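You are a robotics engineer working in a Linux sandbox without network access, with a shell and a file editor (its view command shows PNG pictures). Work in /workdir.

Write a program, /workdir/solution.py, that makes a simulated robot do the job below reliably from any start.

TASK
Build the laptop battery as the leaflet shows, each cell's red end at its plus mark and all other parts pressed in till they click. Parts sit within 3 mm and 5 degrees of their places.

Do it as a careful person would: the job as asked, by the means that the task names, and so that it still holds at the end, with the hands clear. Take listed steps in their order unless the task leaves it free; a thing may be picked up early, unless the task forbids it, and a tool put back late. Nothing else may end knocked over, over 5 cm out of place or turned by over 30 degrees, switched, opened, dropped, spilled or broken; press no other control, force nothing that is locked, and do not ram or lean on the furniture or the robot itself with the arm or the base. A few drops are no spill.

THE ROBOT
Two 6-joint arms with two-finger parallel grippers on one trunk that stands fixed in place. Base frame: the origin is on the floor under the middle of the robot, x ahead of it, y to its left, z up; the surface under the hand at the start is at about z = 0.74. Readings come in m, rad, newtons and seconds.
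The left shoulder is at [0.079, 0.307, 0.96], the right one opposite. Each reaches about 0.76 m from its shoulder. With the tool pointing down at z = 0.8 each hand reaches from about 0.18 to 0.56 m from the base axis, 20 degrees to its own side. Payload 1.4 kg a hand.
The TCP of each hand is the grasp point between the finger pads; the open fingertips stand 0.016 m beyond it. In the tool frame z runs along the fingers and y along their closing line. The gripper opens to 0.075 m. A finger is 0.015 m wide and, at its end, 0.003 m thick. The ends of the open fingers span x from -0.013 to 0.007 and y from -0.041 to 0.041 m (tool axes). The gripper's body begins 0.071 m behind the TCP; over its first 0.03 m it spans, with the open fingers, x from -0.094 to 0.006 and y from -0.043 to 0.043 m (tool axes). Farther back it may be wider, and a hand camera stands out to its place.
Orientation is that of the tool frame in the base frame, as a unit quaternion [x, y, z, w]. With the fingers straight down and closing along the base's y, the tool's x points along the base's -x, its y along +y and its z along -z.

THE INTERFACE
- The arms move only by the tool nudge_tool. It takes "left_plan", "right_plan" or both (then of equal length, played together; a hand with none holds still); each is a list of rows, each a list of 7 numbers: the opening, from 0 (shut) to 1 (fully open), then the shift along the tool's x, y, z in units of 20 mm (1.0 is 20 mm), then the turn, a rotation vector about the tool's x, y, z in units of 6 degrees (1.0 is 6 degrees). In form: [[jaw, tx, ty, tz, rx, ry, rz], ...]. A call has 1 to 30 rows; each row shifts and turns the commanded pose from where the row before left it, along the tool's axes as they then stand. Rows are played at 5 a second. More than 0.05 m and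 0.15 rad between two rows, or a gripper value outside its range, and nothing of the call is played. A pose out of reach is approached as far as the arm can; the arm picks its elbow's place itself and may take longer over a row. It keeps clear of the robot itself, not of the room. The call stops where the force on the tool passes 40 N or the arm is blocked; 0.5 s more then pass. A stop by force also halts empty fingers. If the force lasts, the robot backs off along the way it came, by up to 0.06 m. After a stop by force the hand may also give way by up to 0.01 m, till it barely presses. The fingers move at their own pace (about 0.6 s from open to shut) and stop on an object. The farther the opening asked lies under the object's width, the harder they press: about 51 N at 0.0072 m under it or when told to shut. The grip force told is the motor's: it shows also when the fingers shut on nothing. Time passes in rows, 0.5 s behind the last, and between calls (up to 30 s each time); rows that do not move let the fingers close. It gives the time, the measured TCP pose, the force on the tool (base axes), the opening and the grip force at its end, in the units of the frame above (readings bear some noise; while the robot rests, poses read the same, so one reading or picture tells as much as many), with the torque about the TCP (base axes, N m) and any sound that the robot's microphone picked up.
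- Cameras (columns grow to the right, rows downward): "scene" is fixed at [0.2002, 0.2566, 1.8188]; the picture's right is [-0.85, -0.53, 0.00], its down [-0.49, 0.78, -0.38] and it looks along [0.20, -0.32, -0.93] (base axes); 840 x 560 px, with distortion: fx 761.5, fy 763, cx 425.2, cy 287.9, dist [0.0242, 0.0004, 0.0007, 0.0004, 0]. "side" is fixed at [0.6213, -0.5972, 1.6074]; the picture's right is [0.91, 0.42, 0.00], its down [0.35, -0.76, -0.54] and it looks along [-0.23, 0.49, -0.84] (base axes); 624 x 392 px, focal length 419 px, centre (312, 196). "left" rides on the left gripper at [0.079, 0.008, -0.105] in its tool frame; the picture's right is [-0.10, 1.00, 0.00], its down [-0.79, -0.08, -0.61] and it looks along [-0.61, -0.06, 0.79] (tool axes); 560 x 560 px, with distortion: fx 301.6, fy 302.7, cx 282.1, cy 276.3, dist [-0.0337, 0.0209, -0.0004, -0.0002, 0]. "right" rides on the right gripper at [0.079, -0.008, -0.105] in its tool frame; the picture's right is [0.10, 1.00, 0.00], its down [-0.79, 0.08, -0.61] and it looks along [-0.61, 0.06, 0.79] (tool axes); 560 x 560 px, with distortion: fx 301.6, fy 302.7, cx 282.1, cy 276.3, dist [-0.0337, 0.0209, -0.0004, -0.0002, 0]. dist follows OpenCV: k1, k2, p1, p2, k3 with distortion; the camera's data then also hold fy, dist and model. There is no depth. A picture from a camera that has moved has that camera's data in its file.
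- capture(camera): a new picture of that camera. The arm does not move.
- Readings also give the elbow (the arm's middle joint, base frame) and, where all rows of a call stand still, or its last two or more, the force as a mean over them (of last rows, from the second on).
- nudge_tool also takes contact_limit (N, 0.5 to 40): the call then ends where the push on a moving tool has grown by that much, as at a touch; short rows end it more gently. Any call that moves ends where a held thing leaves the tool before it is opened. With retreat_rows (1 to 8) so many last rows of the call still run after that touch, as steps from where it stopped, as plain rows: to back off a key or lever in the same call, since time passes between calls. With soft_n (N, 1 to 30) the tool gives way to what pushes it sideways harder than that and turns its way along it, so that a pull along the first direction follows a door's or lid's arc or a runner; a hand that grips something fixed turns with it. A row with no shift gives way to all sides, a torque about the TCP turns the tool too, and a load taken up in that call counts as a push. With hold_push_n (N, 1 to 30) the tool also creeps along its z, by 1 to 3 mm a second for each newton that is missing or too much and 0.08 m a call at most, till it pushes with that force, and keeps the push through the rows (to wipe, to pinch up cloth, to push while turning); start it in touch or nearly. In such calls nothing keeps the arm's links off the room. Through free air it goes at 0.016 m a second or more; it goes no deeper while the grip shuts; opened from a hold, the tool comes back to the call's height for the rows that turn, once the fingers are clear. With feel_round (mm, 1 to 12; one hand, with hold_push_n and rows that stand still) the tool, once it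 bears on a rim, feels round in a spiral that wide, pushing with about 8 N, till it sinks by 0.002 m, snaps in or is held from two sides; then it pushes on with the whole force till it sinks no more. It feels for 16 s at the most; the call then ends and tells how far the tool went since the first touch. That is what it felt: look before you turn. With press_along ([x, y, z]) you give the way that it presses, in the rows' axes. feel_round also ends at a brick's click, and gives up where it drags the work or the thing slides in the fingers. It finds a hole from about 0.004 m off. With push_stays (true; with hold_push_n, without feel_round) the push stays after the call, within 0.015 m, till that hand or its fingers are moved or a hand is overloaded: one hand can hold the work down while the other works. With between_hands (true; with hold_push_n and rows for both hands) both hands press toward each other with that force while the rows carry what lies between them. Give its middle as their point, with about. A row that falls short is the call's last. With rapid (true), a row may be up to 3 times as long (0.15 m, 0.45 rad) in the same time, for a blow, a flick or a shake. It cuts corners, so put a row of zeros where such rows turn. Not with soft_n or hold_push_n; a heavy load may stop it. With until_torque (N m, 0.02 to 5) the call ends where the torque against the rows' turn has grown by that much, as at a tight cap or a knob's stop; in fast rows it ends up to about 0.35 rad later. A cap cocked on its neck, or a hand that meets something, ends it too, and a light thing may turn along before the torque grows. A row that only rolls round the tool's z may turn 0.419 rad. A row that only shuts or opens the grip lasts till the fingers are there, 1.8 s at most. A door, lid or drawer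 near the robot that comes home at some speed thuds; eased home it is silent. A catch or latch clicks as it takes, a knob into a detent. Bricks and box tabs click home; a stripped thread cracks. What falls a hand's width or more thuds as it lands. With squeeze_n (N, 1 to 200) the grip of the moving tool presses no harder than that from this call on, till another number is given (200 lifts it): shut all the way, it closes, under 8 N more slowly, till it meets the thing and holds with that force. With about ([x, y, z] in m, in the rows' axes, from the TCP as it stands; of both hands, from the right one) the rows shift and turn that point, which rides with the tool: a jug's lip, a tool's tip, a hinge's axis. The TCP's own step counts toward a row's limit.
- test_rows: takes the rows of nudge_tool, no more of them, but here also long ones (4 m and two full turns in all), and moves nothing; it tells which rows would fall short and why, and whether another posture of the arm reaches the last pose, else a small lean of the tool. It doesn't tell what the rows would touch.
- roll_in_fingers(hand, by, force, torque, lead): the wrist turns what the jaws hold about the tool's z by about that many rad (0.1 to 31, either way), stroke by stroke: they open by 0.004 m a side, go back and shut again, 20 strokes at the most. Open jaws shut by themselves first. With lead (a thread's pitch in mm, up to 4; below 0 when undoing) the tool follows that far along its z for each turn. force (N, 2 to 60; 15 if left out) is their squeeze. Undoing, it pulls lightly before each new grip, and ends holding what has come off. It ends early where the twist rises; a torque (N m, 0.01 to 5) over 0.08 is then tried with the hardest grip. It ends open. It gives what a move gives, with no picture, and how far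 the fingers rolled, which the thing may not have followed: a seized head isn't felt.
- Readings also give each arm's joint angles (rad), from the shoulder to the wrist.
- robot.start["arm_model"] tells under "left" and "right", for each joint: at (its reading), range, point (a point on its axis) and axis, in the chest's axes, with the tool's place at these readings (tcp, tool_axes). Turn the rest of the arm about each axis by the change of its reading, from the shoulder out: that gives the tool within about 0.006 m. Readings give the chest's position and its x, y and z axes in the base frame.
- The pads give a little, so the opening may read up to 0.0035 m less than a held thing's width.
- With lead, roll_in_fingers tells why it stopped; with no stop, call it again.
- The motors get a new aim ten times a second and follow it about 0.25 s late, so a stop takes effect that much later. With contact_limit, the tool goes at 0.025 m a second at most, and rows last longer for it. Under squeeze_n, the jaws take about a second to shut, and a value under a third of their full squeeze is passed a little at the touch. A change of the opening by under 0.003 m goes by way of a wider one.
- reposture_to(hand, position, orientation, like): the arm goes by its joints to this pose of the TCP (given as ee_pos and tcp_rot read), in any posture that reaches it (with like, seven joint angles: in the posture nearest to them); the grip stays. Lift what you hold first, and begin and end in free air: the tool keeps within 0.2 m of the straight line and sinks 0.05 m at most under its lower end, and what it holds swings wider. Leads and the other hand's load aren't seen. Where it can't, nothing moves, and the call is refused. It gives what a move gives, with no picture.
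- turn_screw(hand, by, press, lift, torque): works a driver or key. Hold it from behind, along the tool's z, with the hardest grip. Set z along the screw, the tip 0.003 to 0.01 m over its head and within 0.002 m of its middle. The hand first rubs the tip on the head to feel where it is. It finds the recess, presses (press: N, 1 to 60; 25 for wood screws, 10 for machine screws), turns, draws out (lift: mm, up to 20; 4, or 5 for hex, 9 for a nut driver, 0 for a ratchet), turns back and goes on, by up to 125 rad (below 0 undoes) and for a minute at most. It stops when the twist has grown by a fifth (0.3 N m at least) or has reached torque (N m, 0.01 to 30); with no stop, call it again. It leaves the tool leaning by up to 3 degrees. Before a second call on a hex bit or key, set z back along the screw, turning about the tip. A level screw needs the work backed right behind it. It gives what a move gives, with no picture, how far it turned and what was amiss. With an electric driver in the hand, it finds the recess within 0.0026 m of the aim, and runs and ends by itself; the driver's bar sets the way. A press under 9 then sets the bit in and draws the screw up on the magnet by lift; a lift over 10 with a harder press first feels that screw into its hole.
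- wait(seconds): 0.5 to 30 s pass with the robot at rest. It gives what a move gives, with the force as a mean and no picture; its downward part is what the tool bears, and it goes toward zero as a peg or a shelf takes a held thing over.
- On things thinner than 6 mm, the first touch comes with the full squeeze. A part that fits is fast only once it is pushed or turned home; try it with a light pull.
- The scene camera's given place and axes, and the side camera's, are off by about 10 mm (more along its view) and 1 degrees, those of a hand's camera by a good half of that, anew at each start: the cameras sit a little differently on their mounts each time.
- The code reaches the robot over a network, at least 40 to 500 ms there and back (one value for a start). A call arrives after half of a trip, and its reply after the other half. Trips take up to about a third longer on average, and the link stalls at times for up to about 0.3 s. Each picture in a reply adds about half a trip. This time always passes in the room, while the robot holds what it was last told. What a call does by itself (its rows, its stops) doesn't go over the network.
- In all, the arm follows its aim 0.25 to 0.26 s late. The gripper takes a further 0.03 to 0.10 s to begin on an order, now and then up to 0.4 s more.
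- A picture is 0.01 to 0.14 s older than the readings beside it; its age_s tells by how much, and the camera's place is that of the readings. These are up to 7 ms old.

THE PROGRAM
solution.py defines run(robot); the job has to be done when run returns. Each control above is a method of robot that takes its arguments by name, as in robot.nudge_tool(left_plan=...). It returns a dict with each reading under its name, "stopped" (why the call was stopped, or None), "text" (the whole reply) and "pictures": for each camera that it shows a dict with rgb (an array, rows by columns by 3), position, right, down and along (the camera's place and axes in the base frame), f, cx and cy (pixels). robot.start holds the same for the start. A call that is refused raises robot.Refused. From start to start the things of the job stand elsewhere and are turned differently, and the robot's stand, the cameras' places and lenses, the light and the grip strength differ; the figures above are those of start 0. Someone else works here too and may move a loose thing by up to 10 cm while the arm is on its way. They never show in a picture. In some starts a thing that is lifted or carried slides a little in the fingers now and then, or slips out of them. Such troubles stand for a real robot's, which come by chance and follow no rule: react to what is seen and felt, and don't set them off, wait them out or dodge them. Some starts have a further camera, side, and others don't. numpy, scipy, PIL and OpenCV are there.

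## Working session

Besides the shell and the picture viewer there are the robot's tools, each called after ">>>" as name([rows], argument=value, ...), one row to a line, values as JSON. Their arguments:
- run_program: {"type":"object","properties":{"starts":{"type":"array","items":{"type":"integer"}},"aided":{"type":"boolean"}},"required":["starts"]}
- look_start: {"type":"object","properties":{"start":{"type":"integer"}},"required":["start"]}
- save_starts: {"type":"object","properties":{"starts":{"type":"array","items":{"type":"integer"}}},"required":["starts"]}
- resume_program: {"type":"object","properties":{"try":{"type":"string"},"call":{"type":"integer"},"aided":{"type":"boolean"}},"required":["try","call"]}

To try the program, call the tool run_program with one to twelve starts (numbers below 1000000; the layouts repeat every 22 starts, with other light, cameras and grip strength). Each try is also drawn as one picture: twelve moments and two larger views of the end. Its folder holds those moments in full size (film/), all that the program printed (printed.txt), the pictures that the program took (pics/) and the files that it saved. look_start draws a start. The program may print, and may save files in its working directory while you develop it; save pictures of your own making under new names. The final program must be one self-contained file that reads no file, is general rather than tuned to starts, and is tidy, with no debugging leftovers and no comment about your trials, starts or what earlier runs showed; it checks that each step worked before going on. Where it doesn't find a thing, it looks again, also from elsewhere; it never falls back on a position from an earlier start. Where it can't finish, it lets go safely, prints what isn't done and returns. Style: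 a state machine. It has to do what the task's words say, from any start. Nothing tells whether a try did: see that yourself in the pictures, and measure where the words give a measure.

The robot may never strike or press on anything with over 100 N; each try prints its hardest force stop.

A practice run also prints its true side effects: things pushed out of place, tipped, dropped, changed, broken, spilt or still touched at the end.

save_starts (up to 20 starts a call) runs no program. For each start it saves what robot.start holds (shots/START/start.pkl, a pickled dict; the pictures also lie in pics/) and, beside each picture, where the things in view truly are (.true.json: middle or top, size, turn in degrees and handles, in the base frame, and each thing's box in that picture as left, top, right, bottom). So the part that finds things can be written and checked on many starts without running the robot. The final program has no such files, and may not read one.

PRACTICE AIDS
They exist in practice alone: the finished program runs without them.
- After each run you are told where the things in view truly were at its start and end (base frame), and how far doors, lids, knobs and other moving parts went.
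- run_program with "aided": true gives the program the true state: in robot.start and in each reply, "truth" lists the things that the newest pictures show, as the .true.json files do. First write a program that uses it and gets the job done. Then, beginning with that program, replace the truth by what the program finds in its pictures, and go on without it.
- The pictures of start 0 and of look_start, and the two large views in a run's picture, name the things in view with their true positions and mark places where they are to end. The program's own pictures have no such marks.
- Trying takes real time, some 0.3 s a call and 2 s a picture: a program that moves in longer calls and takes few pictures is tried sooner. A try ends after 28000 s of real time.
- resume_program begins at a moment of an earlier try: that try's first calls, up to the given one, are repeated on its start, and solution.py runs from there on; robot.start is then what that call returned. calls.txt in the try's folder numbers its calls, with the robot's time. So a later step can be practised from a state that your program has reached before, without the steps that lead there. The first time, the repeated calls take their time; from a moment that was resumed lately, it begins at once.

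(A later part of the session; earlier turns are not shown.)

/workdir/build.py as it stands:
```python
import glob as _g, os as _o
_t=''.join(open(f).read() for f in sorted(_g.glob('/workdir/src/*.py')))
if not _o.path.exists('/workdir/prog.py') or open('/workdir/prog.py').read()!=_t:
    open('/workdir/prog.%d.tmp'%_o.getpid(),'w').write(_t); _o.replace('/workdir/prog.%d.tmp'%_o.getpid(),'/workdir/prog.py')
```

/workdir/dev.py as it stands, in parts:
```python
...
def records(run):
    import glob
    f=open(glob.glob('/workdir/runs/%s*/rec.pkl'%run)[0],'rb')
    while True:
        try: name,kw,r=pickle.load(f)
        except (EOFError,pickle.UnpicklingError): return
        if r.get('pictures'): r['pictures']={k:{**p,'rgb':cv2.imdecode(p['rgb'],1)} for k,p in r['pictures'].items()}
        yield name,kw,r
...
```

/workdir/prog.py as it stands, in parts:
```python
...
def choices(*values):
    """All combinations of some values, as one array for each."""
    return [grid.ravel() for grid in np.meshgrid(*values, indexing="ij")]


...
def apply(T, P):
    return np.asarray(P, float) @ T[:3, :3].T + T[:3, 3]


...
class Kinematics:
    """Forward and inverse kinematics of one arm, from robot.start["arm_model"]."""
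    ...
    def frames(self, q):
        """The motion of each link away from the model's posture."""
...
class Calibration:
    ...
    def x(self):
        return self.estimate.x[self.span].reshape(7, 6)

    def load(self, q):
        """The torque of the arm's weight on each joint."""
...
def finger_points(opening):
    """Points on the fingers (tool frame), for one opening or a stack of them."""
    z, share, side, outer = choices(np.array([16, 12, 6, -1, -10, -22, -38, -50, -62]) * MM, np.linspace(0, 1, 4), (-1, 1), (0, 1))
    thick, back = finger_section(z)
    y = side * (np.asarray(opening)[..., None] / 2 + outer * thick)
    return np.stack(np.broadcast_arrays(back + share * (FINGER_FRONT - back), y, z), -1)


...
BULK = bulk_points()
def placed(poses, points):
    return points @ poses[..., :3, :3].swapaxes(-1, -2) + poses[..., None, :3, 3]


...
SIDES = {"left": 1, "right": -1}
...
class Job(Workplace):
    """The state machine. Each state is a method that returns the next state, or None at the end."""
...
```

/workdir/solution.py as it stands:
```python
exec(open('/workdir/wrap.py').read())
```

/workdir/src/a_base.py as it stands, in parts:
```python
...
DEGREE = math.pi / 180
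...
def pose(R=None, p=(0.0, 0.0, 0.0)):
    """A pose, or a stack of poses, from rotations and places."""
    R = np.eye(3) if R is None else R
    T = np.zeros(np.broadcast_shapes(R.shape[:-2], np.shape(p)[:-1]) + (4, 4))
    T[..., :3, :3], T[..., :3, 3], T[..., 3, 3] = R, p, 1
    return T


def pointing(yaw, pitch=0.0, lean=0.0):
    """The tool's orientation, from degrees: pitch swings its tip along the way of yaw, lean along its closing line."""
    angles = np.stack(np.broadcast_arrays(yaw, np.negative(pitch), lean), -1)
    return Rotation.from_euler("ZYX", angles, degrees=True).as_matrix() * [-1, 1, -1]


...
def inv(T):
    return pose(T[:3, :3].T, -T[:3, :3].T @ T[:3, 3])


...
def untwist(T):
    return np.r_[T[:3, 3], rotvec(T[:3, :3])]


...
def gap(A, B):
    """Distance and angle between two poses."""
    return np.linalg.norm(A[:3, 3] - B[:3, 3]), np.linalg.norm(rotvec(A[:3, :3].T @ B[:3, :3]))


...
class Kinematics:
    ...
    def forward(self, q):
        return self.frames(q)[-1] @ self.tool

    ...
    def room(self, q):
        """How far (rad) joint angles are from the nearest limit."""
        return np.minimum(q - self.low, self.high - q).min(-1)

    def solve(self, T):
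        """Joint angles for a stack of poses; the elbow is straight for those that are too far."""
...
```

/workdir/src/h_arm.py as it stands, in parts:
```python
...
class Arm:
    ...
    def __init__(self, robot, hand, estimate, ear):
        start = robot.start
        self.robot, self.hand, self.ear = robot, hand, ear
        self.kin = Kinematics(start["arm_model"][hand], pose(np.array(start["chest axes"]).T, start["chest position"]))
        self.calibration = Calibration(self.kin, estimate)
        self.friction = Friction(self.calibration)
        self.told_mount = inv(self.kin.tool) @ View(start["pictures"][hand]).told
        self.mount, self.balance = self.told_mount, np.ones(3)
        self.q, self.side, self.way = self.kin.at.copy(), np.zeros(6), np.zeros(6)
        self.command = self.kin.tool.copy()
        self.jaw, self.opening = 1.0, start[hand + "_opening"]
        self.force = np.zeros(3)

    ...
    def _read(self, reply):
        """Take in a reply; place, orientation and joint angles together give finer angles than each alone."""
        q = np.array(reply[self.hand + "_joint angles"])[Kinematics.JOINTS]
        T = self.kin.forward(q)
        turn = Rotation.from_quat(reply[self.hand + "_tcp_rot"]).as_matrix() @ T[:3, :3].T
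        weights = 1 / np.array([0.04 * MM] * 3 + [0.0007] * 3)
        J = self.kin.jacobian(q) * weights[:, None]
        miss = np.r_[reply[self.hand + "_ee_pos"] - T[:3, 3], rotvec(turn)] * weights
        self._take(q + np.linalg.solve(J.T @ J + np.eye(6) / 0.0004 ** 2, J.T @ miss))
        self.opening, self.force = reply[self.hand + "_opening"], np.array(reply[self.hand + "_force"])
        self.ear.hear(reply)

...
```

```bash
cd /workdir; cat > t23.py <<'E'
"t23.py run from to: replies"
exec(open('dev.py').read())
import re
for n,(name,kw,r) in enumerate(records(sys.argv[1])):
    if n>int(sys.argv[3]): break
    if n>=int(sys.argv[2]):
        h='left' if 'left_plan' in kw or kw.get('hand')=='left' or kw.get('camera')=='left' else 'right'
        txt=r['text']; i=txt.find('clock')
        print(n,name,h,len(kw.get(h+'_plan',[])),r.get(h+'_ee_pos'),r.get(h+'_joint angles'),r.get(h+'_force'),'|',txt[:i if i>0 else 300][:int(sys.argv[4]) if len(sys.argv)>4 else 330].replace('\n',' '))
E
python t23.py 035_start9 194 199; python t23.py 035_start14 228 231;  python t23.py 035_start8 200 202; python t23.py 035_start10 386 402
```

```text
194 nudge_tool right 6 [0.6015, -0.2094, 0.8544] [0.143, 0.717, 0.0, 1.468, 0.264, 1.428, -0.25] [0.3, 0.3, -1.3] | clock: 345.4 left_ee_pos: [0.226, 0.4115, 0.9738] left_tcp_rot: [-0.286, 0.957, 0.012, -0.043] left_force: [0.1, -0.1, 0.6] left_mean force: [0.27, 0.06, -0.19] left_moment: [0.0, 0.0, -0.02] left_opening: 0.075 left_gripper_force: 0.0 left_joint angles: [-0.559, -0.037, 0.0, 1.904, 1.353, 1.616, 0.
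195 nudge_tool right 16 [0.3065, 0.0937, 0.8577] [1.138, 0.557, 0.0, 1.67, 0.51, 2.142, 1.016] [1.4, 2.2, -0.1] | clock: 349.3 left_ee_pos: [0.2259, 0.4115, 0.9739] left_tcp_rot: [-0.286, 0.957, 0.012, -0.043] left_force: [0.5, 1.2, 0.2] left_mean force: [0.19, 0.4, -0.4] left_moment: [0.01, 0.01, 0.01] left_opening: 0.075 left_gripper_force: 0.0 left_joint angles: [-0.56, -0.037, 0.0, 1.904, 1.353, 1.616, 0.02
196 nudge_tool right 6 [0.3047, 0.0959, 0.8412] [1.143, 0.581, 0.0, 1.703, 0.447, 2.14, 1.019] [0.4, 0.3, 1.5] | clock: 350.4 left_ee_pos: [0.226, 0.4115, 0.9739] left_tcp_rot: [-0.286, 0.957, 0.012, -0.043] left_force: [1.1, 0.2, 0.5] left_moment: [-0.03, 0.01, 0.0] left_opening: 0.075 left_gripper_force: 0.0 left_joint angles: [-0.56, -0.037, 0.0, 1.904, 1.353, 1.616, 0.023] left_elbow: [0.0689, 0.3051, 1.22
197 reposture_to right 0 [0.3058, 0.0954, 0.8419] [1.14, 0.581, 0.0, 1.703, 0.445, 2.14, 1.018] [1.4, -0.9, -1.3] | clock: 351.4 left_ee_pos: [0.2259, 0.4115, 0.9739] left_tcp_rot: [-0.286, 0.957, 0.012, -0.043] left_force: [1.0, 0.3, -0.6] left_moment: [0.02, -0.03, 0.01] left_opening: 0.075 left_gripper_force: 0.1 left_joint angles: [-0.56, -0.037, 0.0, 1.904, 1.353, 1.616, 0.023] left_elbow: [0.0689, 0.3051, 1
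198 nudge_tool right 4 [0.3072, 0.0962, 0.8398] [1.138, 0.581, 0.0, 1.716, 0.421, 2.142, 1.018] [0.0, -1.1, 0.8] | clock: 352.3 left_ee_pos: [0.226, 0.4115, 0.9739] left_tcp_rot: [-0.286, 0.957, 0.012, -0.043] left_force: [0.0, 0.4, -0.3] left_moment: [-0.01, -0.03, 0.03] left_opening: 0.075 left_gripper_force: 0.0 left_joint angles: [-0.559, -0.037, 0.0, 1.904, 1.353, 1.616, 0.023] left_elbow: [0.0689, 0.3051, 
199 reposture_to right 0 [0.3073, 0.0965, 0.8405] [1.138, 0.579, 0.0, 1.716, 0.421, 2.142, 1.018] [-0.3, 1.0, -0.8] | clock: 353.2 left_ee_pos: [0.2259, 0.4115, 0.9739] left_tcp_rot: [-0.286, 0.957, 0.012, -0.043] left_force: [1.1, 0.5, 0.0] left_moment: [-0.01, 0.02, 0.05] left_opening: 0.075 left_gripper_force: 0.0 left_joint angles: [-0.56, -0.037, 0.0, 1.904, 1.353, 1.616, 0.023] left_elbow: [0.0689, 0.3051, 1.
228 nudge_tool left 4 [0.2872, 0.0962, 0.8078] [0.75, 0.124, 0.0, 2.499, 0.01, 1.655, 0.188] [0.6, -0.3, 1.7] | clock: 432.1 left_ee_pos: [0.2872, 0.0962, 0.8078] left_tcp_rot: [0.258, 0.932, -0.078, 0.242] left_force: [0.6, -0.3, 1.7] left_moment: [0.0, 0.03, -0.01] left_opening: 0.0034 left_gripper_force: 58.0 left_joint angles: [0.75, 0.124, 0.0, 2.499, 0.01, 1.655, 0.188] left_elbow: [0.0991, 0.2639, 1.22
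229 capture left 0 None None None | taken
230 nudge_tool left 6 [0.2872, 0.0963, 0.8077] [0.75, 0.124, 0.0, 2.501, 0.01, 1.655, 0.188] [0.0, -0.5, 1.7] | clock: 433.9 left_ee_pos: [0.2872, 0.0963, 0.8077] left_tcp_rot: [0.258, 0.932, -0.078, 0.242] left_force: [0.0, -0.5, 1.7] left_moment: [0.03, 0.01, -0.03] left_opening: 0.0034 left_gripper_force: 58.3 left_joint angles: [0.75, 0.124, 0.0, 2.501, 0.01, 1.655, 0.188] left_elbow: [0.0991, 0.2639, 1.2
231 reposture_to left 0 [0.2869, 0.096, 0.8078] [0.75, 0.124, 0.0, 2.499, 0.01, 1.655, 0.188] [-0.5, 0.1, -0.9] | clock: 434.8 left_ee_pos: [0.2869, 0.096, 0.8078] left_tcp_rot: [0.258, 0.932, -0.078, 0.242] left_force: [-0.5, 0.1, -0.9] left_moment: [-0.01, -0.04, -0.03] left_opening: 0.0034 left_gripper_force: 57.8 left_joint angles: [0.75, 0.124, 0.0, 2.499, 0.01, 1.655, 0.188] left_elbow: [0.0979, 0.2642, 1
200 nudge_tool left 21 [0.3116, -0.009, 0.8507] [1.059, 0.326, 0.0, 2.087, 0.257, 2.192, 0.904] [0.5, -1.1, -0.3] | clock: 393.9 left_ee_pos: [0.3116, -0.009, 0.8507] left_tcp_rot: [0.0, 0.929, -0.02, 0.371] left_force: [0.5, -1.1, -0.3] left_mean force: [0.71, -1.92, -0.5] left_moment: [-0.02, 0.01, 0.01] left_opening: 0.0389 left_gripper_force: 48.2 left_joint angles: [1.059, 0.326, 0.0, 2.087, 0.257, 2.192, 0.
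201 nudge_tool left 6 [0.3121, -0.0101, 0.8483] [1.061, 0.326, 0.0, 2.101, 0.227, 2.192, 0.904] [0.3, 0.1, 1.1] | clock: 394.9 left_ee_pos: [0.3121, -0.0101, 0.8483] left_tcp_rot: [-0.002, 0.927, -0.026, 0.374] left_force: [0.3, 0.1, 1.1] left_moment: [0.01, 0.03, -0.02] left_opening: 0.0389 left_gripper_force: 47.5 left_joint angles: [1.061, 0.326, 0.0, 2.101, 0.227, 2.192, 0.904] left_elbow: [0.1111, 0.2079, 
202 reposture_to left 0 [0.3124, -0.01, 0.8485] [1.059, 0.326, 0.0, 2.101, 0.227, 2.192, 0.904] [0.2, 1.0, -0.6] | clock: 395.9 left_ee_pos: [0.3124, -0.01, 0.8485] left_tcp_rot: [-0.002, 0.927, -0.026, 0.374] left_force: [0.2, 1.0, -0.6] left_moment: [0.01, 0.04, -0.01] left_opening: 0.0389 left_gripper_force: 47.8 left_joint angles: [1.059, 0.326, 0.0, 2.101, 0.227, 2.192, 0.904] left_elbow: [0.1112, 0.2091, 1
386 nudge_tool right 3 [0.3804, -0.0086, 0.8115] [0.808, 0.916, 0.0, 1.176, 1.082, 1.571, -0.763] [0.3, 0.5, -0.7] | clock: 599.3 left_ee_pos: [0.2429, 0.4406, 0.9716] left_tcp_rot: [-0.316, 0.949, -0.01, 0.012] left_force: [-0.2, 0.1, -0.6] left_moment: [0.03, 0.0, -0.01] left_opening: 0.0 left_gripper_force: 40.5 left_joint angles: [-0.668, -0.005, 0.0, 1.862, 1.269, 1.545, -0.026] left_elbow: [0.0739, 0.3108, 1
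387 nudge_tool right 23 [0.2442, -0.4222, 0.9697] [-0.581, 0.0, 0.0, 1.871, 1.297, 1.588, 0.04] [1.3, -0.9, -0.5] | clock: 604.5 left_ee_pos: [0.2429, 0.4406, 0.9716] left_tcp_rot: [-0.316, 0.949, -0.01, 0.012] left_force: [-0.1, 0.5, -0.3] left_mean force: [0.59, 0.3, -0.15] left_moment: [-0.03, 0.0, -0.04] left_opening: 0.0 left_gripper_force: 40.6 left_joint angles: [-0.668, -0.007, 0.0, 1.862, 1.269, 1.545, -
388 nudge_tool left 21 [0.2004, -0.0467, 0.8226] [1.152, 0.684, 0.0, 1.545, 0.913, 1.447, -0.18] [0.4, -1.2, -0.4] | clock: 608.9 left_ee_pos: [0.2004, -0.0467, 0.8226] left_tcp_rot: [0.616, 0.785, -0.054, -0.03] left_force: [0.4, -1.2, -0.4] left_moment: [0.02, 0.01, -0.02] left_opening: 0.019 left_gripper_force: 0.1 left_joint angles: [1.152, 0.684, 0.0, 1.545, 0.913, 1.447, -0.18] left_elbow: [0.1359, 0.1289, 1
389 reposture_to left 0 [0.2001, -0.0467, 0.8223] [1.152, 0.684, 0.0, 1.545, 0.913, 1.447, -0.18] [0.8, 0.5, 0.2] | clock: 609.7 left_ee_pos: [0.2001, -0.0467, 0.8223] left_tcp_rot: [0.617, 0.784, -0.054, -0.03] left_force: [0.8, 0.5, 0.2] left_moment: [-0.02, 0.01, 0.0] left_opening: 0.019 left_gripper_force: 0.1 left_joint angles: [1.152, 0.684, 0.0, 1.545, 0.913, 1.447, -0.18] left_elbow: [0.1359, 0.1289, 1.16
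390 nudge_tool left 6 [0.2006, -0.0452, 0.8514] [1.15, 0.642, 0.0, 1.492, 1.014, 1.447, -0.182] [0.7, -0.4, -0.6] | clock: 611.4 left_ee_pos: [0.2006, -0.0452, 0.8514] left_tcp_rot: [0.616, 0.785, -0.053, -0.032] left_force: [0.7, -0.4, -0.6] left_moment: [-0.01, 0.02, -0.02] left_opening: 0.019 left_gripper_force: 0.1 left_joint angles: [1.15, 0.642, 0.0, 1.492, 1.014, 1.447, -0.182] left_elbow: [0.133, 0.137, 1
391 nudge_tool left 21 [0.2457, 0.439, 0.9731] [-0.658, 0.005, 0.0, 1.847, 1.279, 1.545, -0.019] [0.7, 0.6, 0.6] | clock: 616.5 left_ee_pos: [0.2457, 0.439, 0.9731] left_tcp_rot: [-0.314, 0.949, -0.011, 0.01] left_force: [0.7, 0.6, 0.6] left_mean force: [1.52, 0.86, 1.01] left_moment: [-0.01, -0.04, -0.04] left_opening: 0.019 left_gripper_force: 0.1 left_joint angles: [-0.658, 0.005, 0.0, 1.847, 1.279, 1.545, -0
392 nudge_tool right 22 [0.1991, -0.0712, 0.8146] [1.051, 0.405, 0.0, 2.046, 0.771, 1.494, -0.457] [-0.2, 0.3, 0.0] | clock: 621.2 left_ee_pos: [0.246, 0.4388, 0.9729] left_tcp_rot: [-0.313, 0.95, -0.01, 0.01] left_force: [0.3, 0.1, 0.2] left_moment: [-0.01, -0.01, 0.01] left_opening: 0.019 left_gripper_force: 0.1 left_joint angles: [-0.656, 0.005, 0.0, 1.848, 1.278, 1.545, -0.019] left_elbow: [0.077, 0.313, 1.2239
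393 reposture_to right 0 [0.1989, -0.0711, 0.8144] [1.051, 0.405, 0.0, 2.046, 0.771, 1.494, -0.459] [-1.0, -0.3, -0.4] | clock: 622.0 left_ee_pos: [0.246, 0.4388, 0.9729] left_tcp_rot: [-0.313, 0.95, -0.01, 0.01] left_force: [0.0, 0.5, -0.2] left_moment: [-0.02, 0.0, -0.01] left_opening: 0.019 left_gripper_force: 0.1 left_joint angles: [-0.656, 0.005, 0.0, 1.848, 1.278, 1.545, -0.019] left_elbow: [0.077, 0.313, 1.2239
394 nudge_tool right 6 [0.1993, -0.0716, 0.8444] [1.047, 0.34, 0.0, 1.998, 0.883, 1.494, -0.461] [-0.4, 0.3, -0.7] | clock: 623.7 left_ee_pos: [0.246, 0.4388, 0.9729] left_tcp_rot: [-0.313, 0.95, -0.01, 0.01] left_force: [0.0, -0.5, 0.1] left_moment: [0.01, 0.0, -0.02] left_opening: 0.019 left_gripper_force: 0.2 left_joint angles: [-0.656, 0.005, 0.0, 1.848, 1.278, 1.545, -0.019] left_elbow: [0.077, 0.313, 1.2239]
395 nudge_tool right 9 [0.1923, -0.0896, 0.8076] [0.833, 0.058, 0.0, 2.538, 0.293, 1.115, -0.843] [0.6, 0.0, -0.3] | clock: 626.5 left_ee_pos: [0.246, 0.4388, 0.9729] left_tcp_rot: [-0.313, 0.95, -0.01, 0.01] left_force: [-1.0, 0.0, 0.2] left_mean force: [-0.06, -0.3, -0.05] left_moment: [-0.01, -0.04, 0.01] left_opening: 0.019 left_gripper_force: 0.1 left_joint angles: [-0.656, 0.005, 0.0, 1.848, 1.278, 1.545, -0
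396 capture right 0 None None None | taken
397 nudge_tool right 8 [0.1917, -0.0887, 0.8061] [0.836, 0.059, 0.0, 2.548, 0.274, 1.115, -0.84] [0.8, 0.1, 1.1] | clock: 627.9 left_ee_pos: [0.246, 0.4388, 0.9729] left_tcp_rot: [-0.313, 0.95, -0.01, 0.01] left_force: [0.9, 0.4, 0.0] left_moment: [0.03, 0.03, -0.02] left_opening: 0.019 left_gripper_force: 0.0 left_joint angles: [-0.656, 0.005, 0.0, 1.848, 1.278, 1.545, -0.019] left_elbow: [0.077, 0.313, 1.2239]
398 reposture_to right 0 [0.1919, -0.0887, 0.8062] [0.836, 0.059, 0.0, 2.548, 0.274, 1.115, -0.84] [0.4, -0.1, -0.5] | clock: 628.6 left_ee_pos: [0.246, 0.4388, 0.9729] left_tcp_rot: [-0.313, 0.95, -0.01, 0.01] left_force: [0.3, 0.1, 1.0] left_moment: [0.01, -0.03, -0.01] left_opening: 0.019 left_gripper_force: 0.0 left_joint angles: [-0.656, 0.005, 0.0, 1.848, 1.278, 1.545, -0.019] left_elbow: [0.077, 0.313, 1.2239
399 nudge_tool right 7 [0.1913, -0.0838, 0.8015] [0.85, 0.084, 0.0, 2.548, 0.237, 1.115, -0.826] [0.1, -1.3, -0.2] | clock: 629.6 left_ee_pos: [0.246, 0.4389, 0.9729] left_tcp_rot: [-0.313, 0.95, -0.01, 0.01] left_force: [-0.7, -0.2, -0.2] left_moment: [-0.02, 0.04, 0.02] left_opening: 0.019 left_gripper_force: 0.1 left_joint angles: [-0.656, 0.005, 0.0, 1.848, 1.278, 1.545, -0.019] left_elbow: [0.077, 0.313, 1.22
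400 reposture_to right 0 [0.1918, -0.0841, 0.8013] [0.848, 0.086, 0.0, 2.548, 0.237, 1.115, -0.827] [-0.9, 0.7, 0.2] | clock: 630.4 left_ee_pos: [0.246, 0.4389, 0.9729] left_tcp_rot: [-0.313, 0.95, -0.01, 0.01] left_force: [-0.8, 0.4, 0.0] left_moment: [-0.01, 0.01, 0.03] left_opening: 0.019 left_gripper_force: 0.2 left_joint angles: [-0.656, 0.005, 0.0, 1.848, 1.278, 1.545, -0.019] left_elbow: [0.077, 0.313, 1.2239
401 nudge_tool right 7 [0.1919, -0.0843, 0.8313] [0.846, -0.023, 0.0, 2.501, 0.384, 1.114, -0.829] [0.1, -0.2, -1.2] | clock: 632.4 left_ee_pos: [0.246, 0.4389, 0.9729] left_tcp_rot: [-0.313, 0.95, -0.01, 0.01] left_force: [0.6, 0.2, 0.4] left_mean force: [-0.18, -0.31, -0.12] left_moment: [-0.01, -0.05, 0.0] left_opening: 0.019 left_gripper_force: 0.0 left_joint angles: [-0.656, 0.005, 0.0, 1.848, 1.278, 1.545, -0.
402 nudge_tool right 24 [0.243, -0.4208, 0.9696] [-0.585, 0.003, 0.0, 1.871, 1.306, 1.578, 0.033] [-0.5, 0.7, -0.9] | clock: 638.1 left_ee_pos: [0.2459, 0.4389, 0.9729] left_tcp_rot: [-0.313, 0.95, -0.01, 0.01] left_force: [-0.3, -0.3, 0.0] left_mean force: [0.24, 0.1, -0.24] left_moment: [0.03, 0.03, -0.03] left_opening: 0.019 left_gripper_force: 0.0 left_joint angles: [-0.656, 0.005, 0.0, 1.848, 1.278, 1.545, -0.
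```

```bash
cd /workdir; cat > t23.py <<'E'
"t23.py run from to: replies"
exec(open('dev.py').read())
import re
for n,(name,kw,r) in enumerate(records(sys.argv[1])):
    if n>int(sys.argv[3]): break
    if n>=int(sys.argv[2]):
        h='left' if 'left_plan' in kw or kw.get('hand')=='left' or kw.get('camera')=='left' else 'right'
        txt=' '.join(l for l in r['text'].split('\n') if not re.match(r'(clock|left_|right_|chest)',l))
        print(n,name[:5],h[0],len(kw.get(h+'_plan',[])),r.get(h+'_ee_pos'),r.get(h+'_joint angles'),r.get(h+'_force'),'|',txt[:int(sys.argv[4]) if len(sys.argv)>4 else 400])
E
python t23.py 035_start9 195 196; python t23.py 035_start14 230 230;  python t23.py 035_start8 201 201; python t23.py 035_start10 388 388;python t23.py 035_start10 397 397; python t23.py 035_start10 966 970; python - <<'E'
import pickle
s=pickle.load(open('/workdir/shots/0/start.pkl','rb'))
for k,v in s['arm_model']['left'].items(): print(k,v)
E
```

```text
195 nudge r 16 [0.3065, 0.0937, 0.8577] [1.138, 0.557, 0.0, 1.67, 0.51, 2.142, 1.016] [1.4, 2.2, -0.1] | right joints allow a turn about the tool's z of: [0.873, -3.142]
196 nudge r 6 [0.3047, 0.0959, 0.8412] [1.143, 0.581, 0.0, 1.703, 0.447, 2.14, 1.019] [0.4, 0.3, 1.5] | right hand out of reach, approached as far as the arm can: row 2 (row 2: the arm would meet the robot's body; short by 0.013 m and 0.0 rad) right joints allow a turn about the tool's z of: [0.873, -2.793]
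230 nudge l 6 [0.2872, 0.0963, 0.8077] [0.75, 0.124, 0.0, 2.501, 0.01, 1.655, 0.188] [0.0, -0.5, 1.7] | left hand out of reach, approached as far as the arm can: row 1 (row 1: the arm would meet the robot's body; short by 0.008 m and 0.0 rad) left joints allow a turn about the tool's z of: [2.094, 0.0]
201 nudge l 6 [0.3121, -0.0101, 0.8483] [1.061, 0.326, 0.0, 2.101, 0.227, 2.192, 0.904] [0.3, 0.1, 1.1] | left hand out of reach, approached as far as the arm can: row 1 (row 1: the arm would meet the robot's body; short by 0.014 m and 0.017 rad) left joints allow a turn about the tool's z of: [3.142, -1.047]
388 nudge l 21 [0.2004, -0.0467, 0.8226] [1.152, 0.684, 0.0, 1.545, 0.913, 1.447, -0.18] [0.4, -1.2, -0.4] | left joints allow a turn about the tool's z of: [0.698, -2.269] stops so far: 1 stopped in row 19 (left hand): the arm was blocked (arm near the robot's body); the commanded pose is now the measured one
397 nudge r 8 [0.1917, -0.0887, 0.8061] [0.836, 0.059, 0.0, 2.548, 0.274, 1.115, -0.84] [0.8, 0.1, 1.1] | right hand out of reach, approached as far as the arm can: row 1 (row 1: the arm would meet the robot's body; short by 0.006 m and 0.017 rad) right joints allow a turn about the tool's z of: [3.142, 0.0] stops so far: 2
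966 nudge l 30 [0.4466, 0.0845, 0.8992] [0.579, 0.693, 0.0, 1.203, 1.159, 1.525, -1.108] [-3.7, 1.9, -1.8] | left joints allow a turn about the tool's z of: [0.873, -3.316] stops so far: 2
967 nudge l 19 [0.2521, -0.2033, 0.8172] [1.271, 1.07, 0.0, 0.862, 1.086, 1.518, -1.698] [-0.9, 1.6, 0.2] | left hand out of reach, approached as far as the arm can: row 17 (row 17: the arm would meet the robot's body; short by 0.005 m and 0.017 rad) left joints allow a turn about the tool's z of: [0.0, -0.524] stops so far: 2
968 captu l 0 None None None | taken
969 nudge l 7 [0.2517, -0.2035, 0.816] [1.272, 1.072, 0.0, 0.86, 1.086, 1.518, -1.698] [-1.0, 2.0, 0.2] | left hand out of reach, approached as far as the arm can: row 1 (row 1: the arm would meet the robot's body; short by 0.013 m and 0.017 rad) left joints allow a turn about the tool's z of: [0.0, -0.524] stops so far: 2
970 repos l 0 [0.2525, -0.203, 0.8166] [1.271, 1.07, 0.0, 0.86, 1.087, 1.518, -1.696] [-0.8, 2.8, -1.3] | stops so far: 2
at [-0.3447, 0.11711, 0.0, 1.79402, 1.2336, 1.58005, -0.34278]
range [[-2.58309, 3.01942], [-1.53589, 2.05949], [0.0, 0.0], [0.03491, 3.05433], [-1.53589, 1.53589], [0.03491, 3.10669], [-2.05949, 2.05949]]
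point [[0.06, 0.3, -0.0409], [0.0788, 0.3067, 0.0], [0.0788, 0.3067, 0.0], [0.1079, 0.3172, 0.2622], [0.3441, 0.402, 0.237], [0.381, 0.4153, 0.1628], [0.3437, 0.4022, 0.1277]]
axis [[0.0, 0.0, -1.0], [-0.3379, 0.9412, 0.0], [0.0, 0.0, 0.0], [-0.3379, 0.9412, 0.0], [-0.3379, 0.9412, 0.0], [0.9412, 0.3379, -0.0031], [0.0061, -0.0077, 1.0]]
slides [False, False, False, False, False, False, False]
tcp [0.2989, 0.4031, -0.0031]
tool_axes [[-1.0, -0.002, 0.0061], [-0.0019, 1.0, 0.0077], [-0.0061, 0.0077, -1.0]]
```

View /workdir/runs/035_start9/film.png

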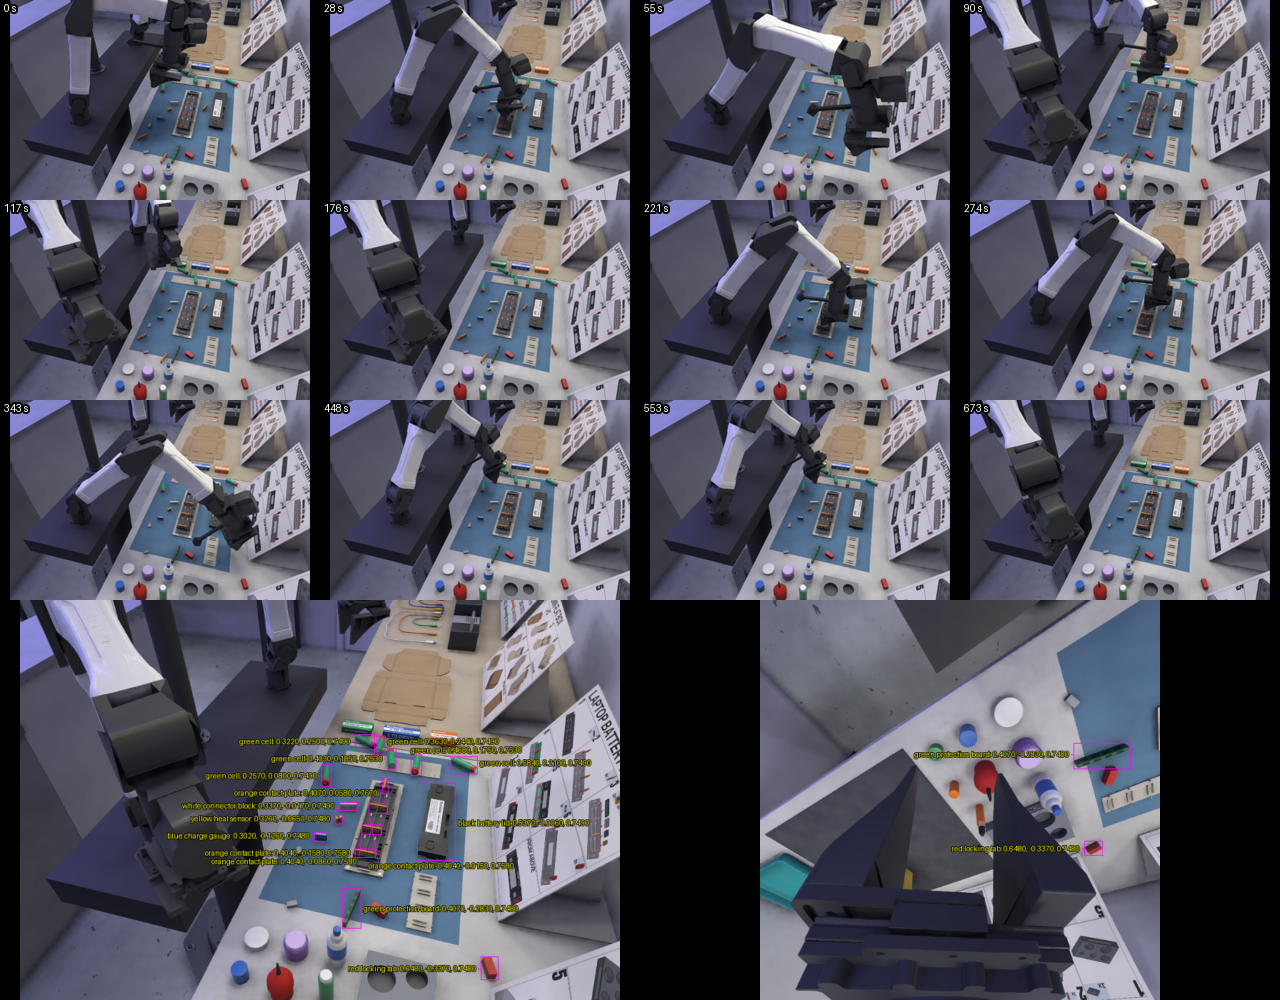

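```bash
cd /workdir; grep -l test_rows *.py | head; grep -h -A6 "test_rows" exp1.py exp2.py | head -30; ls runs | tr '\n' ' '
```

```text
002_start1 004_start0 005_start0 006_start0 007_start0 008_start0 009_start0 010_start0 011_start0 012_start0 013_start0 014_start0 015_start0 016_start0 017_start0 018_start0 019_start0 020_start2 020_start7 021_start1 021_start11 021_start13 021_start16 021_start5 021_start9 022_start0 022_start3 023_start0 023_start3 024_start0 024_start3 024_start4 024_start6 025_start6 026_start6 027_start6 028_start6 029_start3 030_start3 031_start3 032_start3 033_start0 033_start1 033_start2 033_start4 033_start5 033_start6 034_start6 035_start10 035_start11 035_start12 035_start13 035_start14 035_start7 035_start8 035_start9 
```

```bash
cd /workdir; cat > x2.py <<'E'
exec(open('/workdir/dev.py').read())
def run(robot):
    job=Job(robot); rng=np.random.default_rng(1); out=[]; t0=time.time()
    for n in range(1500):
        arm=job.arms[int(n%5==4)]; side=SIDES[arm.hand]
        while True:
            p=np.array([rng.uniform(0.15,0.38),side*rng.uniform(-0.25,0.4),rng.uniform(0.785,0.93) if n%3 else rng.uniform(0.785,0.83)])
            T=pose(pointing(rng.uniform(-180,180),rng.uniform(-40,56),rng.uniform(-6,6)),p)
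            q=arm.kin.solve(T)
            if arm.kin.room(q)>0.05 and gap(arm.kin.forward(q),T)[0]<0.002: break
        step=untwist(inv(arm.kin.tool)@T); row=[1.0]+(step[:3]/0.02).tolist()+(step[3:]/(6*DEGREE)).tolist()
        try: r=robot.test_rows(**{arm.hand+'_plan':[row]})
        except robot.Refused as e: print('refused',e); continue
        if n<3: print(r)
        out.append((arm.hand,T,q,r['text']))
        if n%50==0: pickle.dump(out,open('body.pkl','wb'))
        if time.time()-t0>500: break
    pickle.dump(out,open('body.pkl','wb')); print(len(out),time.time()-t0)
E
cp solution.py sol_wrap.py; echo "exec(open('/workdir/x2.py').read())" > solution.py; grep -n "def untwist" -A4 src/a_base.py
```

```text
68:def untwist(T):
69-    return np.r_[T[:3, 3], rotvec(T[:3, :3])]
70-
71-
72-def doubt(*sizes):
```

>>> run_program(starts=[0], aided=true)

```text
start 0: the program ran to its end; ended at 93 s after 1500 calls; force stops 0; side effects: none; picture: runs/036_start0/film.png
truly, at the start (base frame, m): green cell middle [0.304, 0.064, 0.749], turned 171.0 degrees; green cell middle [0.314, -0.044, 0.749], turned -85.0 degrees; green cell middle [0.434, 0.125, 0.753], turned -90.0 degrees; green cell middle [0.476, 0.125, 0.753], turned -90.0 degrees; green cell middle [0.518, 0.125, 0.753], turned -90.0 degrees; green cell middle [0.683, 0.191, 0.749], turned 89.0 degrees; orange contact plate middle [0.373, -0.202, 0.749], turned 42.0 degrees; orange contact plate middle [0.392, -0.037, 0.749], turned 162.0 degrees; orange contact plate middle [0.542, -0.192, 0.749], turned 68.0 degrees; orange contact plate middle [0.317, -0.175, 0.749], turned 106.0 degrees; green protection board middle [0.506, -0.289, 0.748], turned 63.0 degrees;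 white connector block middle [0.528, -0.008, 0.749], turned -97.0 degrees; blue charge gauge middle [0.392, -0.277, 0.748], turned -4.0 degrees; yellow heat sensor middle [0.507, 0.188, 0.748], turned -55.0 degrees; black battery lid middle [0.594, -0.05, 0.749], turned -87.0 degrees; red locking tab middle [0.287, -0.219, 0.748], turned 129.0 degrees
truly, at the end (base frame, m): green cell middle [0.304, 0.064, 0.749], turned 171.0 degrees; green cell middle [0.314, -0.044, 0.749], turned -85.0 degrees; green cell middle [0.434, 0.125, 0.753], turned -90.0 degrees; green cell middle [0.476, 0.125, 0.753], turned -90.0 degrees; green cell middle [0.518, 0.125, 0.753], turned -90.0 degrees; green cell middle [0.683, 0.191, 0.749], turned 89.0 degrees; orange contact plate middle [0.373, -0.202, 0.749], turned 42.0 degrees; orange contact plate middle [0.392, -0.037, 0.749], turned 162.0 degrees; orange contact plate middle [0.542, -0.192, 0.749], turned 68.0 degrees; orange contact plate middle [0.317, -0.175, 0.749], turned 106.0 degrees; green protection board middle [0.506, -0.289, 0.748], turned 63.0 degrees; white connector block middle [0.528, -0.008, 0.749], turned -97.0 degrees; blue charge gauge middle [0.392, -0.277, 0.748], turned -4.0 degrees; yellow heat sensor middle [0.507, 0.188, 0.748], turned -55.0 degrees; black battery lid middle [0.594, -0.05, 0.749], turned -87.0 degrees; red locking tab middle [0.287, -0.219, 0.748], turned 129.0 degrees
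': {}}
{'stopped': None, 'text': 'every row is in reach', 'every row is in reach': '', 'truth': [{'name': 'green cell', 'centre': [0.304, 0.064, 0.749], 'size': [0.065, 0.018, 0.018], 'yaw': 171.0, 'tilt': 0, 'foot_top_z': [0.74, 0.758]}, {'name': 'green cell', 'centre': [0.314, -0.044, 0.749], 'size': [0.065, 0.018, 0.018], 'yaw': -85.0, 'tilt': 0, 'foot_top_z': [0.74, 0.758]}, {'name': 'green cell', 'centre': [0.434, 0.125, 0.753], 'size': [0.065, 0.018, 0.018], 'yaw': -90.0, 'tilt': 0, 'foot_top_z': [0.744, 0.762]}, {'name': 'green cell', 'centre': [0.476, 0.125, 0.753], 'size': [0.065, 0.018, 0.018], 'yaw': -90.0, 'tilt': 0, 'foot_top_z': [0.744, 0.762]}, {'name': 'green cell', 'centre': [0.518, 0.125, 0.753], 'size': [0.065, 0.018, 0.018], 'yaw': -90.0, 'tilt': 1, 'foot_top_z': [0.744, 0.762]}, {'name': 'green cell', 'centre': [0.683, 0.191, 0.749], 'size': [0.065, 0.018, 0.018], 'yaw': 89.0, 'tilt': 4, 'foot_top_z': [0.739, 0.759]}, {'name': 'orange contact plate', 'centre': [0.373, -0.202, 0.749], 'size': [0.005, 0.04, 0.018], 'yaw': 42.0, 'tilt': 0, 'foot_top_z': [0.74, 0.758]}, {'name': 'orange contact plate', 'centre': [0.392, -0.037, 0.749], 'size': [0.005, 0.04, 0.018], 'yaw': 162.0, 'tilt': 0, 'foot_top_z': [0.74, 0.758]}, {'name': 'orange contact plate', 'centre': [0.542, -0.192, 0.749], 'size': [0.005, 0.04, 0.018], 'yaw': 68.0, 'tilt': 0, 'foot_top_z': [0.74, 0.758]}, {'name': 'orange contact plate', 'centre': [0.317, -0.175, 0.749], 'size': [0.005, 0.04, 0.018], 'yaw': 106.0, 'tilt': 0, 'foot_top_z': [0.74, 0.758]}, {'name': 'green protection board', 'centre': [0.506, -0.289, 0.748], 'size': [0.08, 0.007, 0.016], 'yaw': 63.0, 'tilt': 0, 'foot_top_z': [0.74, 0.756]}, {'name': 'white connector block', 'centre': [0.528, -0.008, 0.749], 'size': [0.038, 0.007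, 0.018], 'yaw': -97.0, 'tilt': 0, 'foot_top_z': [0.74, 0.758]}, {'name': 'blue charge gauge', 'centre': [0.392, -0.277, 0.748], 'size': [0.026, 0.007, 0.017], 'yaw': -4.0, 'tilt': 0, 'foot_top_z': [0.74, 0.757]}, {'name': 'yellow heat sensor', 'centre': [0.507, 0.188, 0.748], 'size': [0.016, 0.007, 0.017], 'yaw': -55.0, 'tilt': 0, 'foot_top_z': [0.74, 0.757]}, {'name': 'black battery lid', 'centre': [0.594, -0.05, 0.749], 'size': [0.23, 0.06, 0.018], 'yaw': -87.0, 'tilt': 0, 'foot_top_z': [0.74, 0.758]}, {'name': 'red locking tab', 'centre': [0.287, -0.219, 0.748], 'size': [0.014, 0.03, 0.016], 'yaw': 129.0, 'tilt': 0, 'foot_top_z': [0.74, 0.756]}], 'pictures': {}}
1500 199.13315868377686
```

```bash
cd /workdir; cp sol_wrap.py solution.py; cat > t24.py <<'E'
exec(open('dev.py').read())
import re,collections
D=pickle.load(open('runs/036_start0/body.pkl','rb'))
c=collections.Counter(re.sub(r'-?\d+\.?\d*','#',d[3])[:260] for d in D)
for k,v in c.most_common(12): print(v,k)
E
python t24.py
```

```text
1017 every row is in reach
209 left hand would fall short: row # (row #: the arm would meet the robot's body; short by # m and # rad; no clear posture reaches the last pose from here)
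107 left hand would fall short: row # (row #: the arm would meet the robot's body; short by # m and # rad; no clear posture reaches the last pose from here; it does with the tool turned by [#, #, #] rad about the base axes)
58 right hand would fall short: row # (row #: the arm would meet the robot's body; short by # m and # rad; no clear posture reaches the last pose from here)
47 left hand would fall short: row # (row #: the arm would meet the other arm; short by # m and # rad; no clear posture reaches the last pose from here; it does with the tool turned by [#, #, #] rad about the base axes)
27 right hand would fall short: row # (row #: the arm would meet the robot's body; short by # m and # rad; no clear posture reaches the last pose from here; it does with the tool turned by [#, #, #] rad about the base axes)
10 left hand would fall short: row # (row #: joint # at its end (# is at the shoulder); short by # m and # rad; no clear posture reaches the last pose from here)
6 left hand would fall short: row # (row #: the arm would meet the robot's body; short by # m and # rad; another posture of the arm reaches the last pose)
5 left hand would fall short: row # (row #: the arm would meet the other arm; short by # m and # rad; another posture of the arm reaches the last pose)
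4 left hand would fall short: row # (row #: the arm would meet the other arm; short by # m and # rad; no clear posture reaches the last pose from here)
3 left hand would fall short: row # (row #: joint # at its end (# is at the shoulder); short by # m and # rad; no clear posture reaches the last pose from here; it does with the tool turned by [#, #, #] rad about the base axes)
2 left hand would fall short: row # (row #: joint # at its end (# is at the shoulder); short by # m and # rad; another posture of the arm reaches the last pose)
```

```bash
cd /workdir; export OMP_NUM_THREADS=1; cat > t24.py <<'E'
exec(open('dev.py').read())
import re,collections
from scipy.optimize import minimize
D=[d for d in pickle.load(open('runs/036_start0/body.pkl','rb')) if 'body' in d[3] or 'every' in d[3]]
s=pickle.load(open('shots/0/start.pkl','rb'))
kin={h:Kinematics(s['arm_model'][h],pose(np.array(s['chest axes']).T,s['chest position'])) for h in ('left','right')}
y=np.array(['body' in d[3] for d in D]); T=np.array([d[1] for d in D])
L=[]
for h,_,q,_ in D:
    k=kin[h]; F=k.frames(q); L.append([apply(F[2],k.points[2]),apply(F[3],k.points[3]),apply(F[4],k.points[4]),apply(k.forward(q),k.wrist_in_tool)])
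L=np.array(L); print(kin['left'].wrist_in_tool)
def dist(P,X1,Z0,Z1):
    a=P[...,0]-X1; b=np.maximum(P[...,2]-Z1,Z0-P[...,2])
    return np.hypot(np.maximum(a,0),np.maximum(b,0))+np.minimum(np.maximum(a,b),0)
groups=[np.stack(choices(np.linspace(-0.094,0.006,6),np.linspace(-h,h,c),[z]),-1) for h,c,z in ((0.045,5,-0.071),(0.08,8,-0.1),(0.05,4,-0.16))]+[BULK[-12:],finger_points(0.075)[::7]]
PS=[placed(T,g) for g in groups]
u=np.linspace(0,1,8)[:,None,None]
PS+=[(L[:,0]+u*(L[:,1]-L[:,0])).swapaxes(0,1),(L[:,1]+u*(L[:,3]-L[:,1])).swapaxes(0,1),(L[:,3]+u*(apply(T[0],[0,0,0])*0+placed(T,np.array([[-0.045,0,-0.1]]))[:,0]-L[:,3])).swapaxes(0,1)]
def margins(x): return np.array([dist(P,*x[:3]).min(1)-r for P,r in zip(PS,x[3:])])
def loss(x):
    m=margins(x).min(0); return np.logaddexp(0,np.where(y,m,-m)/0.003).sum()+1e3*((x[3:]-x0[3:])**2).sum()
x0=np.r_[0.15,0.85,0.9,0.0,0.0,0.0,0.01,0.0,0.03,0.035,0.035]
r=minimize(loss,x0,method='Powell'); x=r.x; print(r.fun,x); M=margins(x); m=M.min(0)
print('wrong',((m<0)!=y).sum(),len(y),'hit max',np.sort(m[y])[-8:],'free min',np.sort(m[~y])[:8]); print(collections.Counter(M.argmin(0)[y&(m>-0.02)]))
for i in np.argsort(-np.where(y,m,-m))[:14]: print(y[i],D[i][0],(M[:,i]*1e3).round(),T[i,:3,3].round(3),D[i][2].round(2))
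E
python t24.py
```

```text
[-0.044   0.     -0.1663]
312.2794205880624 [ 0.149  -3.3374  0.8573  0.0284 -0.0053 -0.0006 -0.0038  0.0176  0.03    0.035   0.035 ]
wrong 72 1424 hit max [0.0276 0.0281 0.0295 0.0341 0.0341 0.0392 0.0456 0.0493] free min [-0.0312 -0.015  -0.0136 -0.0114 -0.0103 -0.0098 -0.0091 -0.0088]
Counter({np.int64(4): 105, np.int64(0): 41, np.int64(3): 23, np.int64(1): 1})
True left [ 63. 115. 155.  49.  54. 224. 159. 123.] [0.243 0.329 0.893] [ 0.14 -0.75  2.73  0.63  2.05  0.62]
True left [ 87. 143. 194. 100.  46. 255. 191. 139.] [0.202 0.246 0.916] [ 0.4  -0.81  2.59  0.91  1.74  0.5 ]
True left [ 39.  94. 140. 211.  58. 220. 141.  87.] [0.225 0.364 0.925] [-1.19 -0.82  2.76  1.04  0.96  1.93]
True left [ 34.  88. 134. 205.  45. 216. 137.  83.] [0.209 0.311 0.922] [ 1.03 -0.73  2.76  1.23  2.2  -1.51]
True left [ 98. 157. 206. 111.  34. 274. 200. 141.] [0.167 0.248 0.924] [ 0.15 -0.71  2.5   1.28  1.11 -1.45]
False left [ -4.  20.  63. -31.  15. 142.  70.  49.] [0.236 0.36  0.791] [-0.64 -0.1   2.8   0.27  0.99 -1.23]
True right [ 95. 153. 200. 103.  30. 276. 198. 141.] [ 0.178 -0.247  0.921] [ 0.06 -0.58  2.47  1.29  1.04 -1.62]
True left [101. 163. 216. 149.  28. 279. 200. 136.] [0.156 0.343 0.92 ] [-0.4  -0.62  2.47  1.42  1.82  1.97]
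True left [ 56. 115. 165. 192.  28. 235. 157.  96.] [0.182 0.391 0.918] [ 0.14 -0.89  2.72  1.18  2.   -1.9 ]
True left [ 51.  92. 131.  27.  60. 202. 139. 110.] [0.259 0.27  0.878] [ 0.41 -0.74  2.82  0.44  2.04  0.62]
True right [ 35.  91. 137. 192.  26. 216. 139.  85.] [ 0.181 -0.347  0.916] [ 0.62 -0.3   2.58  1.21  2.07 -0.86]
True left [ 45. 103. 149.  50.  26. 215. 145.  97.] [0.207 0.218 0.873] [ 0.63 -0.76  2.77  0.62  1.79  0.38]
True left [ 78. 132. 177.  76.  23. 225. 180. 128.] [0.162 0.212 0.914] [ 1.15 -0.96  2.66  1.01  2.09  0.7 ]
True right [ 65. 117. 156.  51.  18. 109. 163. 118.] [ 0.166 -0.337  0.908] [ 0.16 -1.43  2.76  1.14  2.04  0.59]
```

```bash
cd /workdir; export OMP_NUM_THREADS=1; python - <<'E'
s=open('t24.py').read()
s=s[:s.index('def margins')]+'''
keep=~((T[:,0,3]<0.27)&(abs(T[:,1,3])>0.17)&(T[:,2,3]>0.85)); y=y[keep]; T=T[keep]; PS=[P[keep] for P in PS]; D=[d for d,k in zip(D,keep) if k]
def margins(x): return np.array([dist(P,*x[:3]).min(1)-r for P,r in zip(PS,x[3:])])
def loss(x,w):
    m=-w*np.log(np.exp(-margins(x)/w).sum(0)); return np.logaddexp(0,np.where(y,m,-m)/w).sum()+3e3*((x[3:]-x0[3:])**2).sum()
for z0,z1 in ((0.8,0.9),(0.85,0.92),(0.75,0.87)):
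    x0=np.r_[0.15,z0,z1,0.0,0.0,0.0,0.01,0.0,0.03,0.035,0.035]; x=x0
    for w in (0.008,0.003): r=minimize(loss,x,args=(w,),method='L-BFGS-B',options=dict(maxiter=60)); x=r.x
    print(r.fun,x); M=margins(x); m=M.min(0)
    print('wrong',((m<0)!=y).sum(),len(y),'hit max',np.sort(m[y])[-8:],'free min',np.sort(m[~y])[:8]); print(collections.Counter(M.argmin(0)[y&(m>-0.02)]))
for i in np.argsort(-np.where(y,m,-m))[:14]: print(y[i],D[i][0],(M[:,i]*1e3).round(),T[i,:3,3].round(3),D[i][2].round(2))
'''
open('t24.py','w').write(s)
E
time python t24.py
```

```text
[-0.044   0.     -0.1663]
90.8026136925174 [ 0.1629  0.696   0.8584  0.0161 -0.0147 -0.0013 -0.0115  0.0043  0.03    0.035   0.035 ]
wrong 25 1271 hit max [0.0044 0.0085 0.0088 0.0092 0.0099 0.0107 0.0223 0.0249] free min [-0.0312 -0.0089 -0.0055 -0.0043 -0.0031 -0.0028 -0.0027 -0.0022]
Counter({np.int64(4): 100, np.int64(0): 30, np.int64(3): 24, np.int64(1): 1})
90.80261081571904 [ 0.1629  0.6957  0.8584  0.0161 -0.0147 -0.0013 -0.0115  0.0043  0.03    0.035   0.035 ]
wrong 25 1271 hit max [0.0044 0.0085 0.0088 0.0092 0.0099 0.0107 0.0223 0.0249] free min [-0.0312 -0.0089 -0.0055 -0.0043 -0.0031 -0.0028 -0.0027 -0.0022]
Counter({np.int64(4): 100, np.int64(0): 30, np.int64(3): 24, np.int64(1): 1})
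90.80998929288174 [ 0.1629  0.6958  0.8584  0.0161 -0.0147  0.     -0.0115  0.0043  0.03    0.035   0.0349]
wrong 25 1271 hit max [0.0044 0.0085 0.0088 0.0092 0.0099 0.0107 0.0223 0.0249] free min [-0.0312 -0.0089 -0.0056 -0.0043 -0.0031 -0.0028 -0.0027 -0.0022]
Counter({np.int64(4): 100, np.int64(0): 30, np.int64(3): 24, np.int64(1): 1})
False left [ -6.  27.  61. -31.  14. 139.  64.  36.] [0.236 0.36  0.791] [-0.64 -0.1   2.8   0.27  0.99 -1.23]
True left [ 84. 136. 172.  80.  25. 250. 174. 121.] [0.156 0.15  0.907] [ 1.31 -0.6   2.57  0.89  2.13  1.17]
True left [ 64. 114. 138.  40.  22. 203. 146. 104.] [0.164 0.121 0.898] [ 1.27 -0.91  2.84  0.41  1.94  0.36]
True left [ 45. 100. 140.  52.  11. 208. 136.  83.] [0.205 0.142 0.862] [ 0.95 -0.37  2.63  0.46  1.84  0.45]
True left [ 15.  63. 114. 137.  10. 166. 101.  42.] [ 0.215 -0.102  0.792] [ 1.1   0.78  1.51  0.82  1.06 -1.35]
True left [ 42.  99. 145.  80.   9. 208. 135.  81.] [0.203 0.267 0.849] [ 0.3  -0.35  2.64  0.71  1.6  -0.15]
False left [  7.  56. 103.  68.  -9. 169. 100.  55.] [0.177 0.363 0.795] [-0.2   0.29  2.48  0.69  1.7  -0.4 ]
True left [  9.  52.  93.  25.  18. 160.  90.  48.] [0.204 0.277 0.801] [ 0.04 -0.23  2.8   0.39  1.47  0.03]
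True left [ 71. 125. 166.  82.   9. 235. 163. 104.] [0.162 0.109 0.888] [ 1.17 -0.41  2.54  0.58  1.72  0.11]
False right [ 61. 116. 164. 142.  -6. 216. 151.  92.] [ 0.185 -0.037  0.858] [0.86 0.75 1.55 1.35 1.23 0.54]
True left [ 61.  57.  48.   4.  81. 122.  72.  71.] [ 0.312 -0.146  0.807] [ 1.19  0.71  1.76 -0.02  2.14  0.54]
False left [  5.  43.  85.  54.  -4. 166.  92.  45.] [0.221 0.304 0.793] [0.14 0.01 2.65 0.65 1.97 1.81]
True left [  8.  35.  85.  90.   4. 153.  93.  42.] [ 0.217 -0.149  0.801] [ 1.15  0.69  1.67  0.36  1.16 -0.81]
True left [ 37.  28.  40.   4.  65. 110.  65.  61.] [0.288 0.363 0.796] [ 0.01 -0.07  2.99 -0.44  2.12  0.61]
real	0m33.972s
user	0m33.907s
sys	0m0.052s
```

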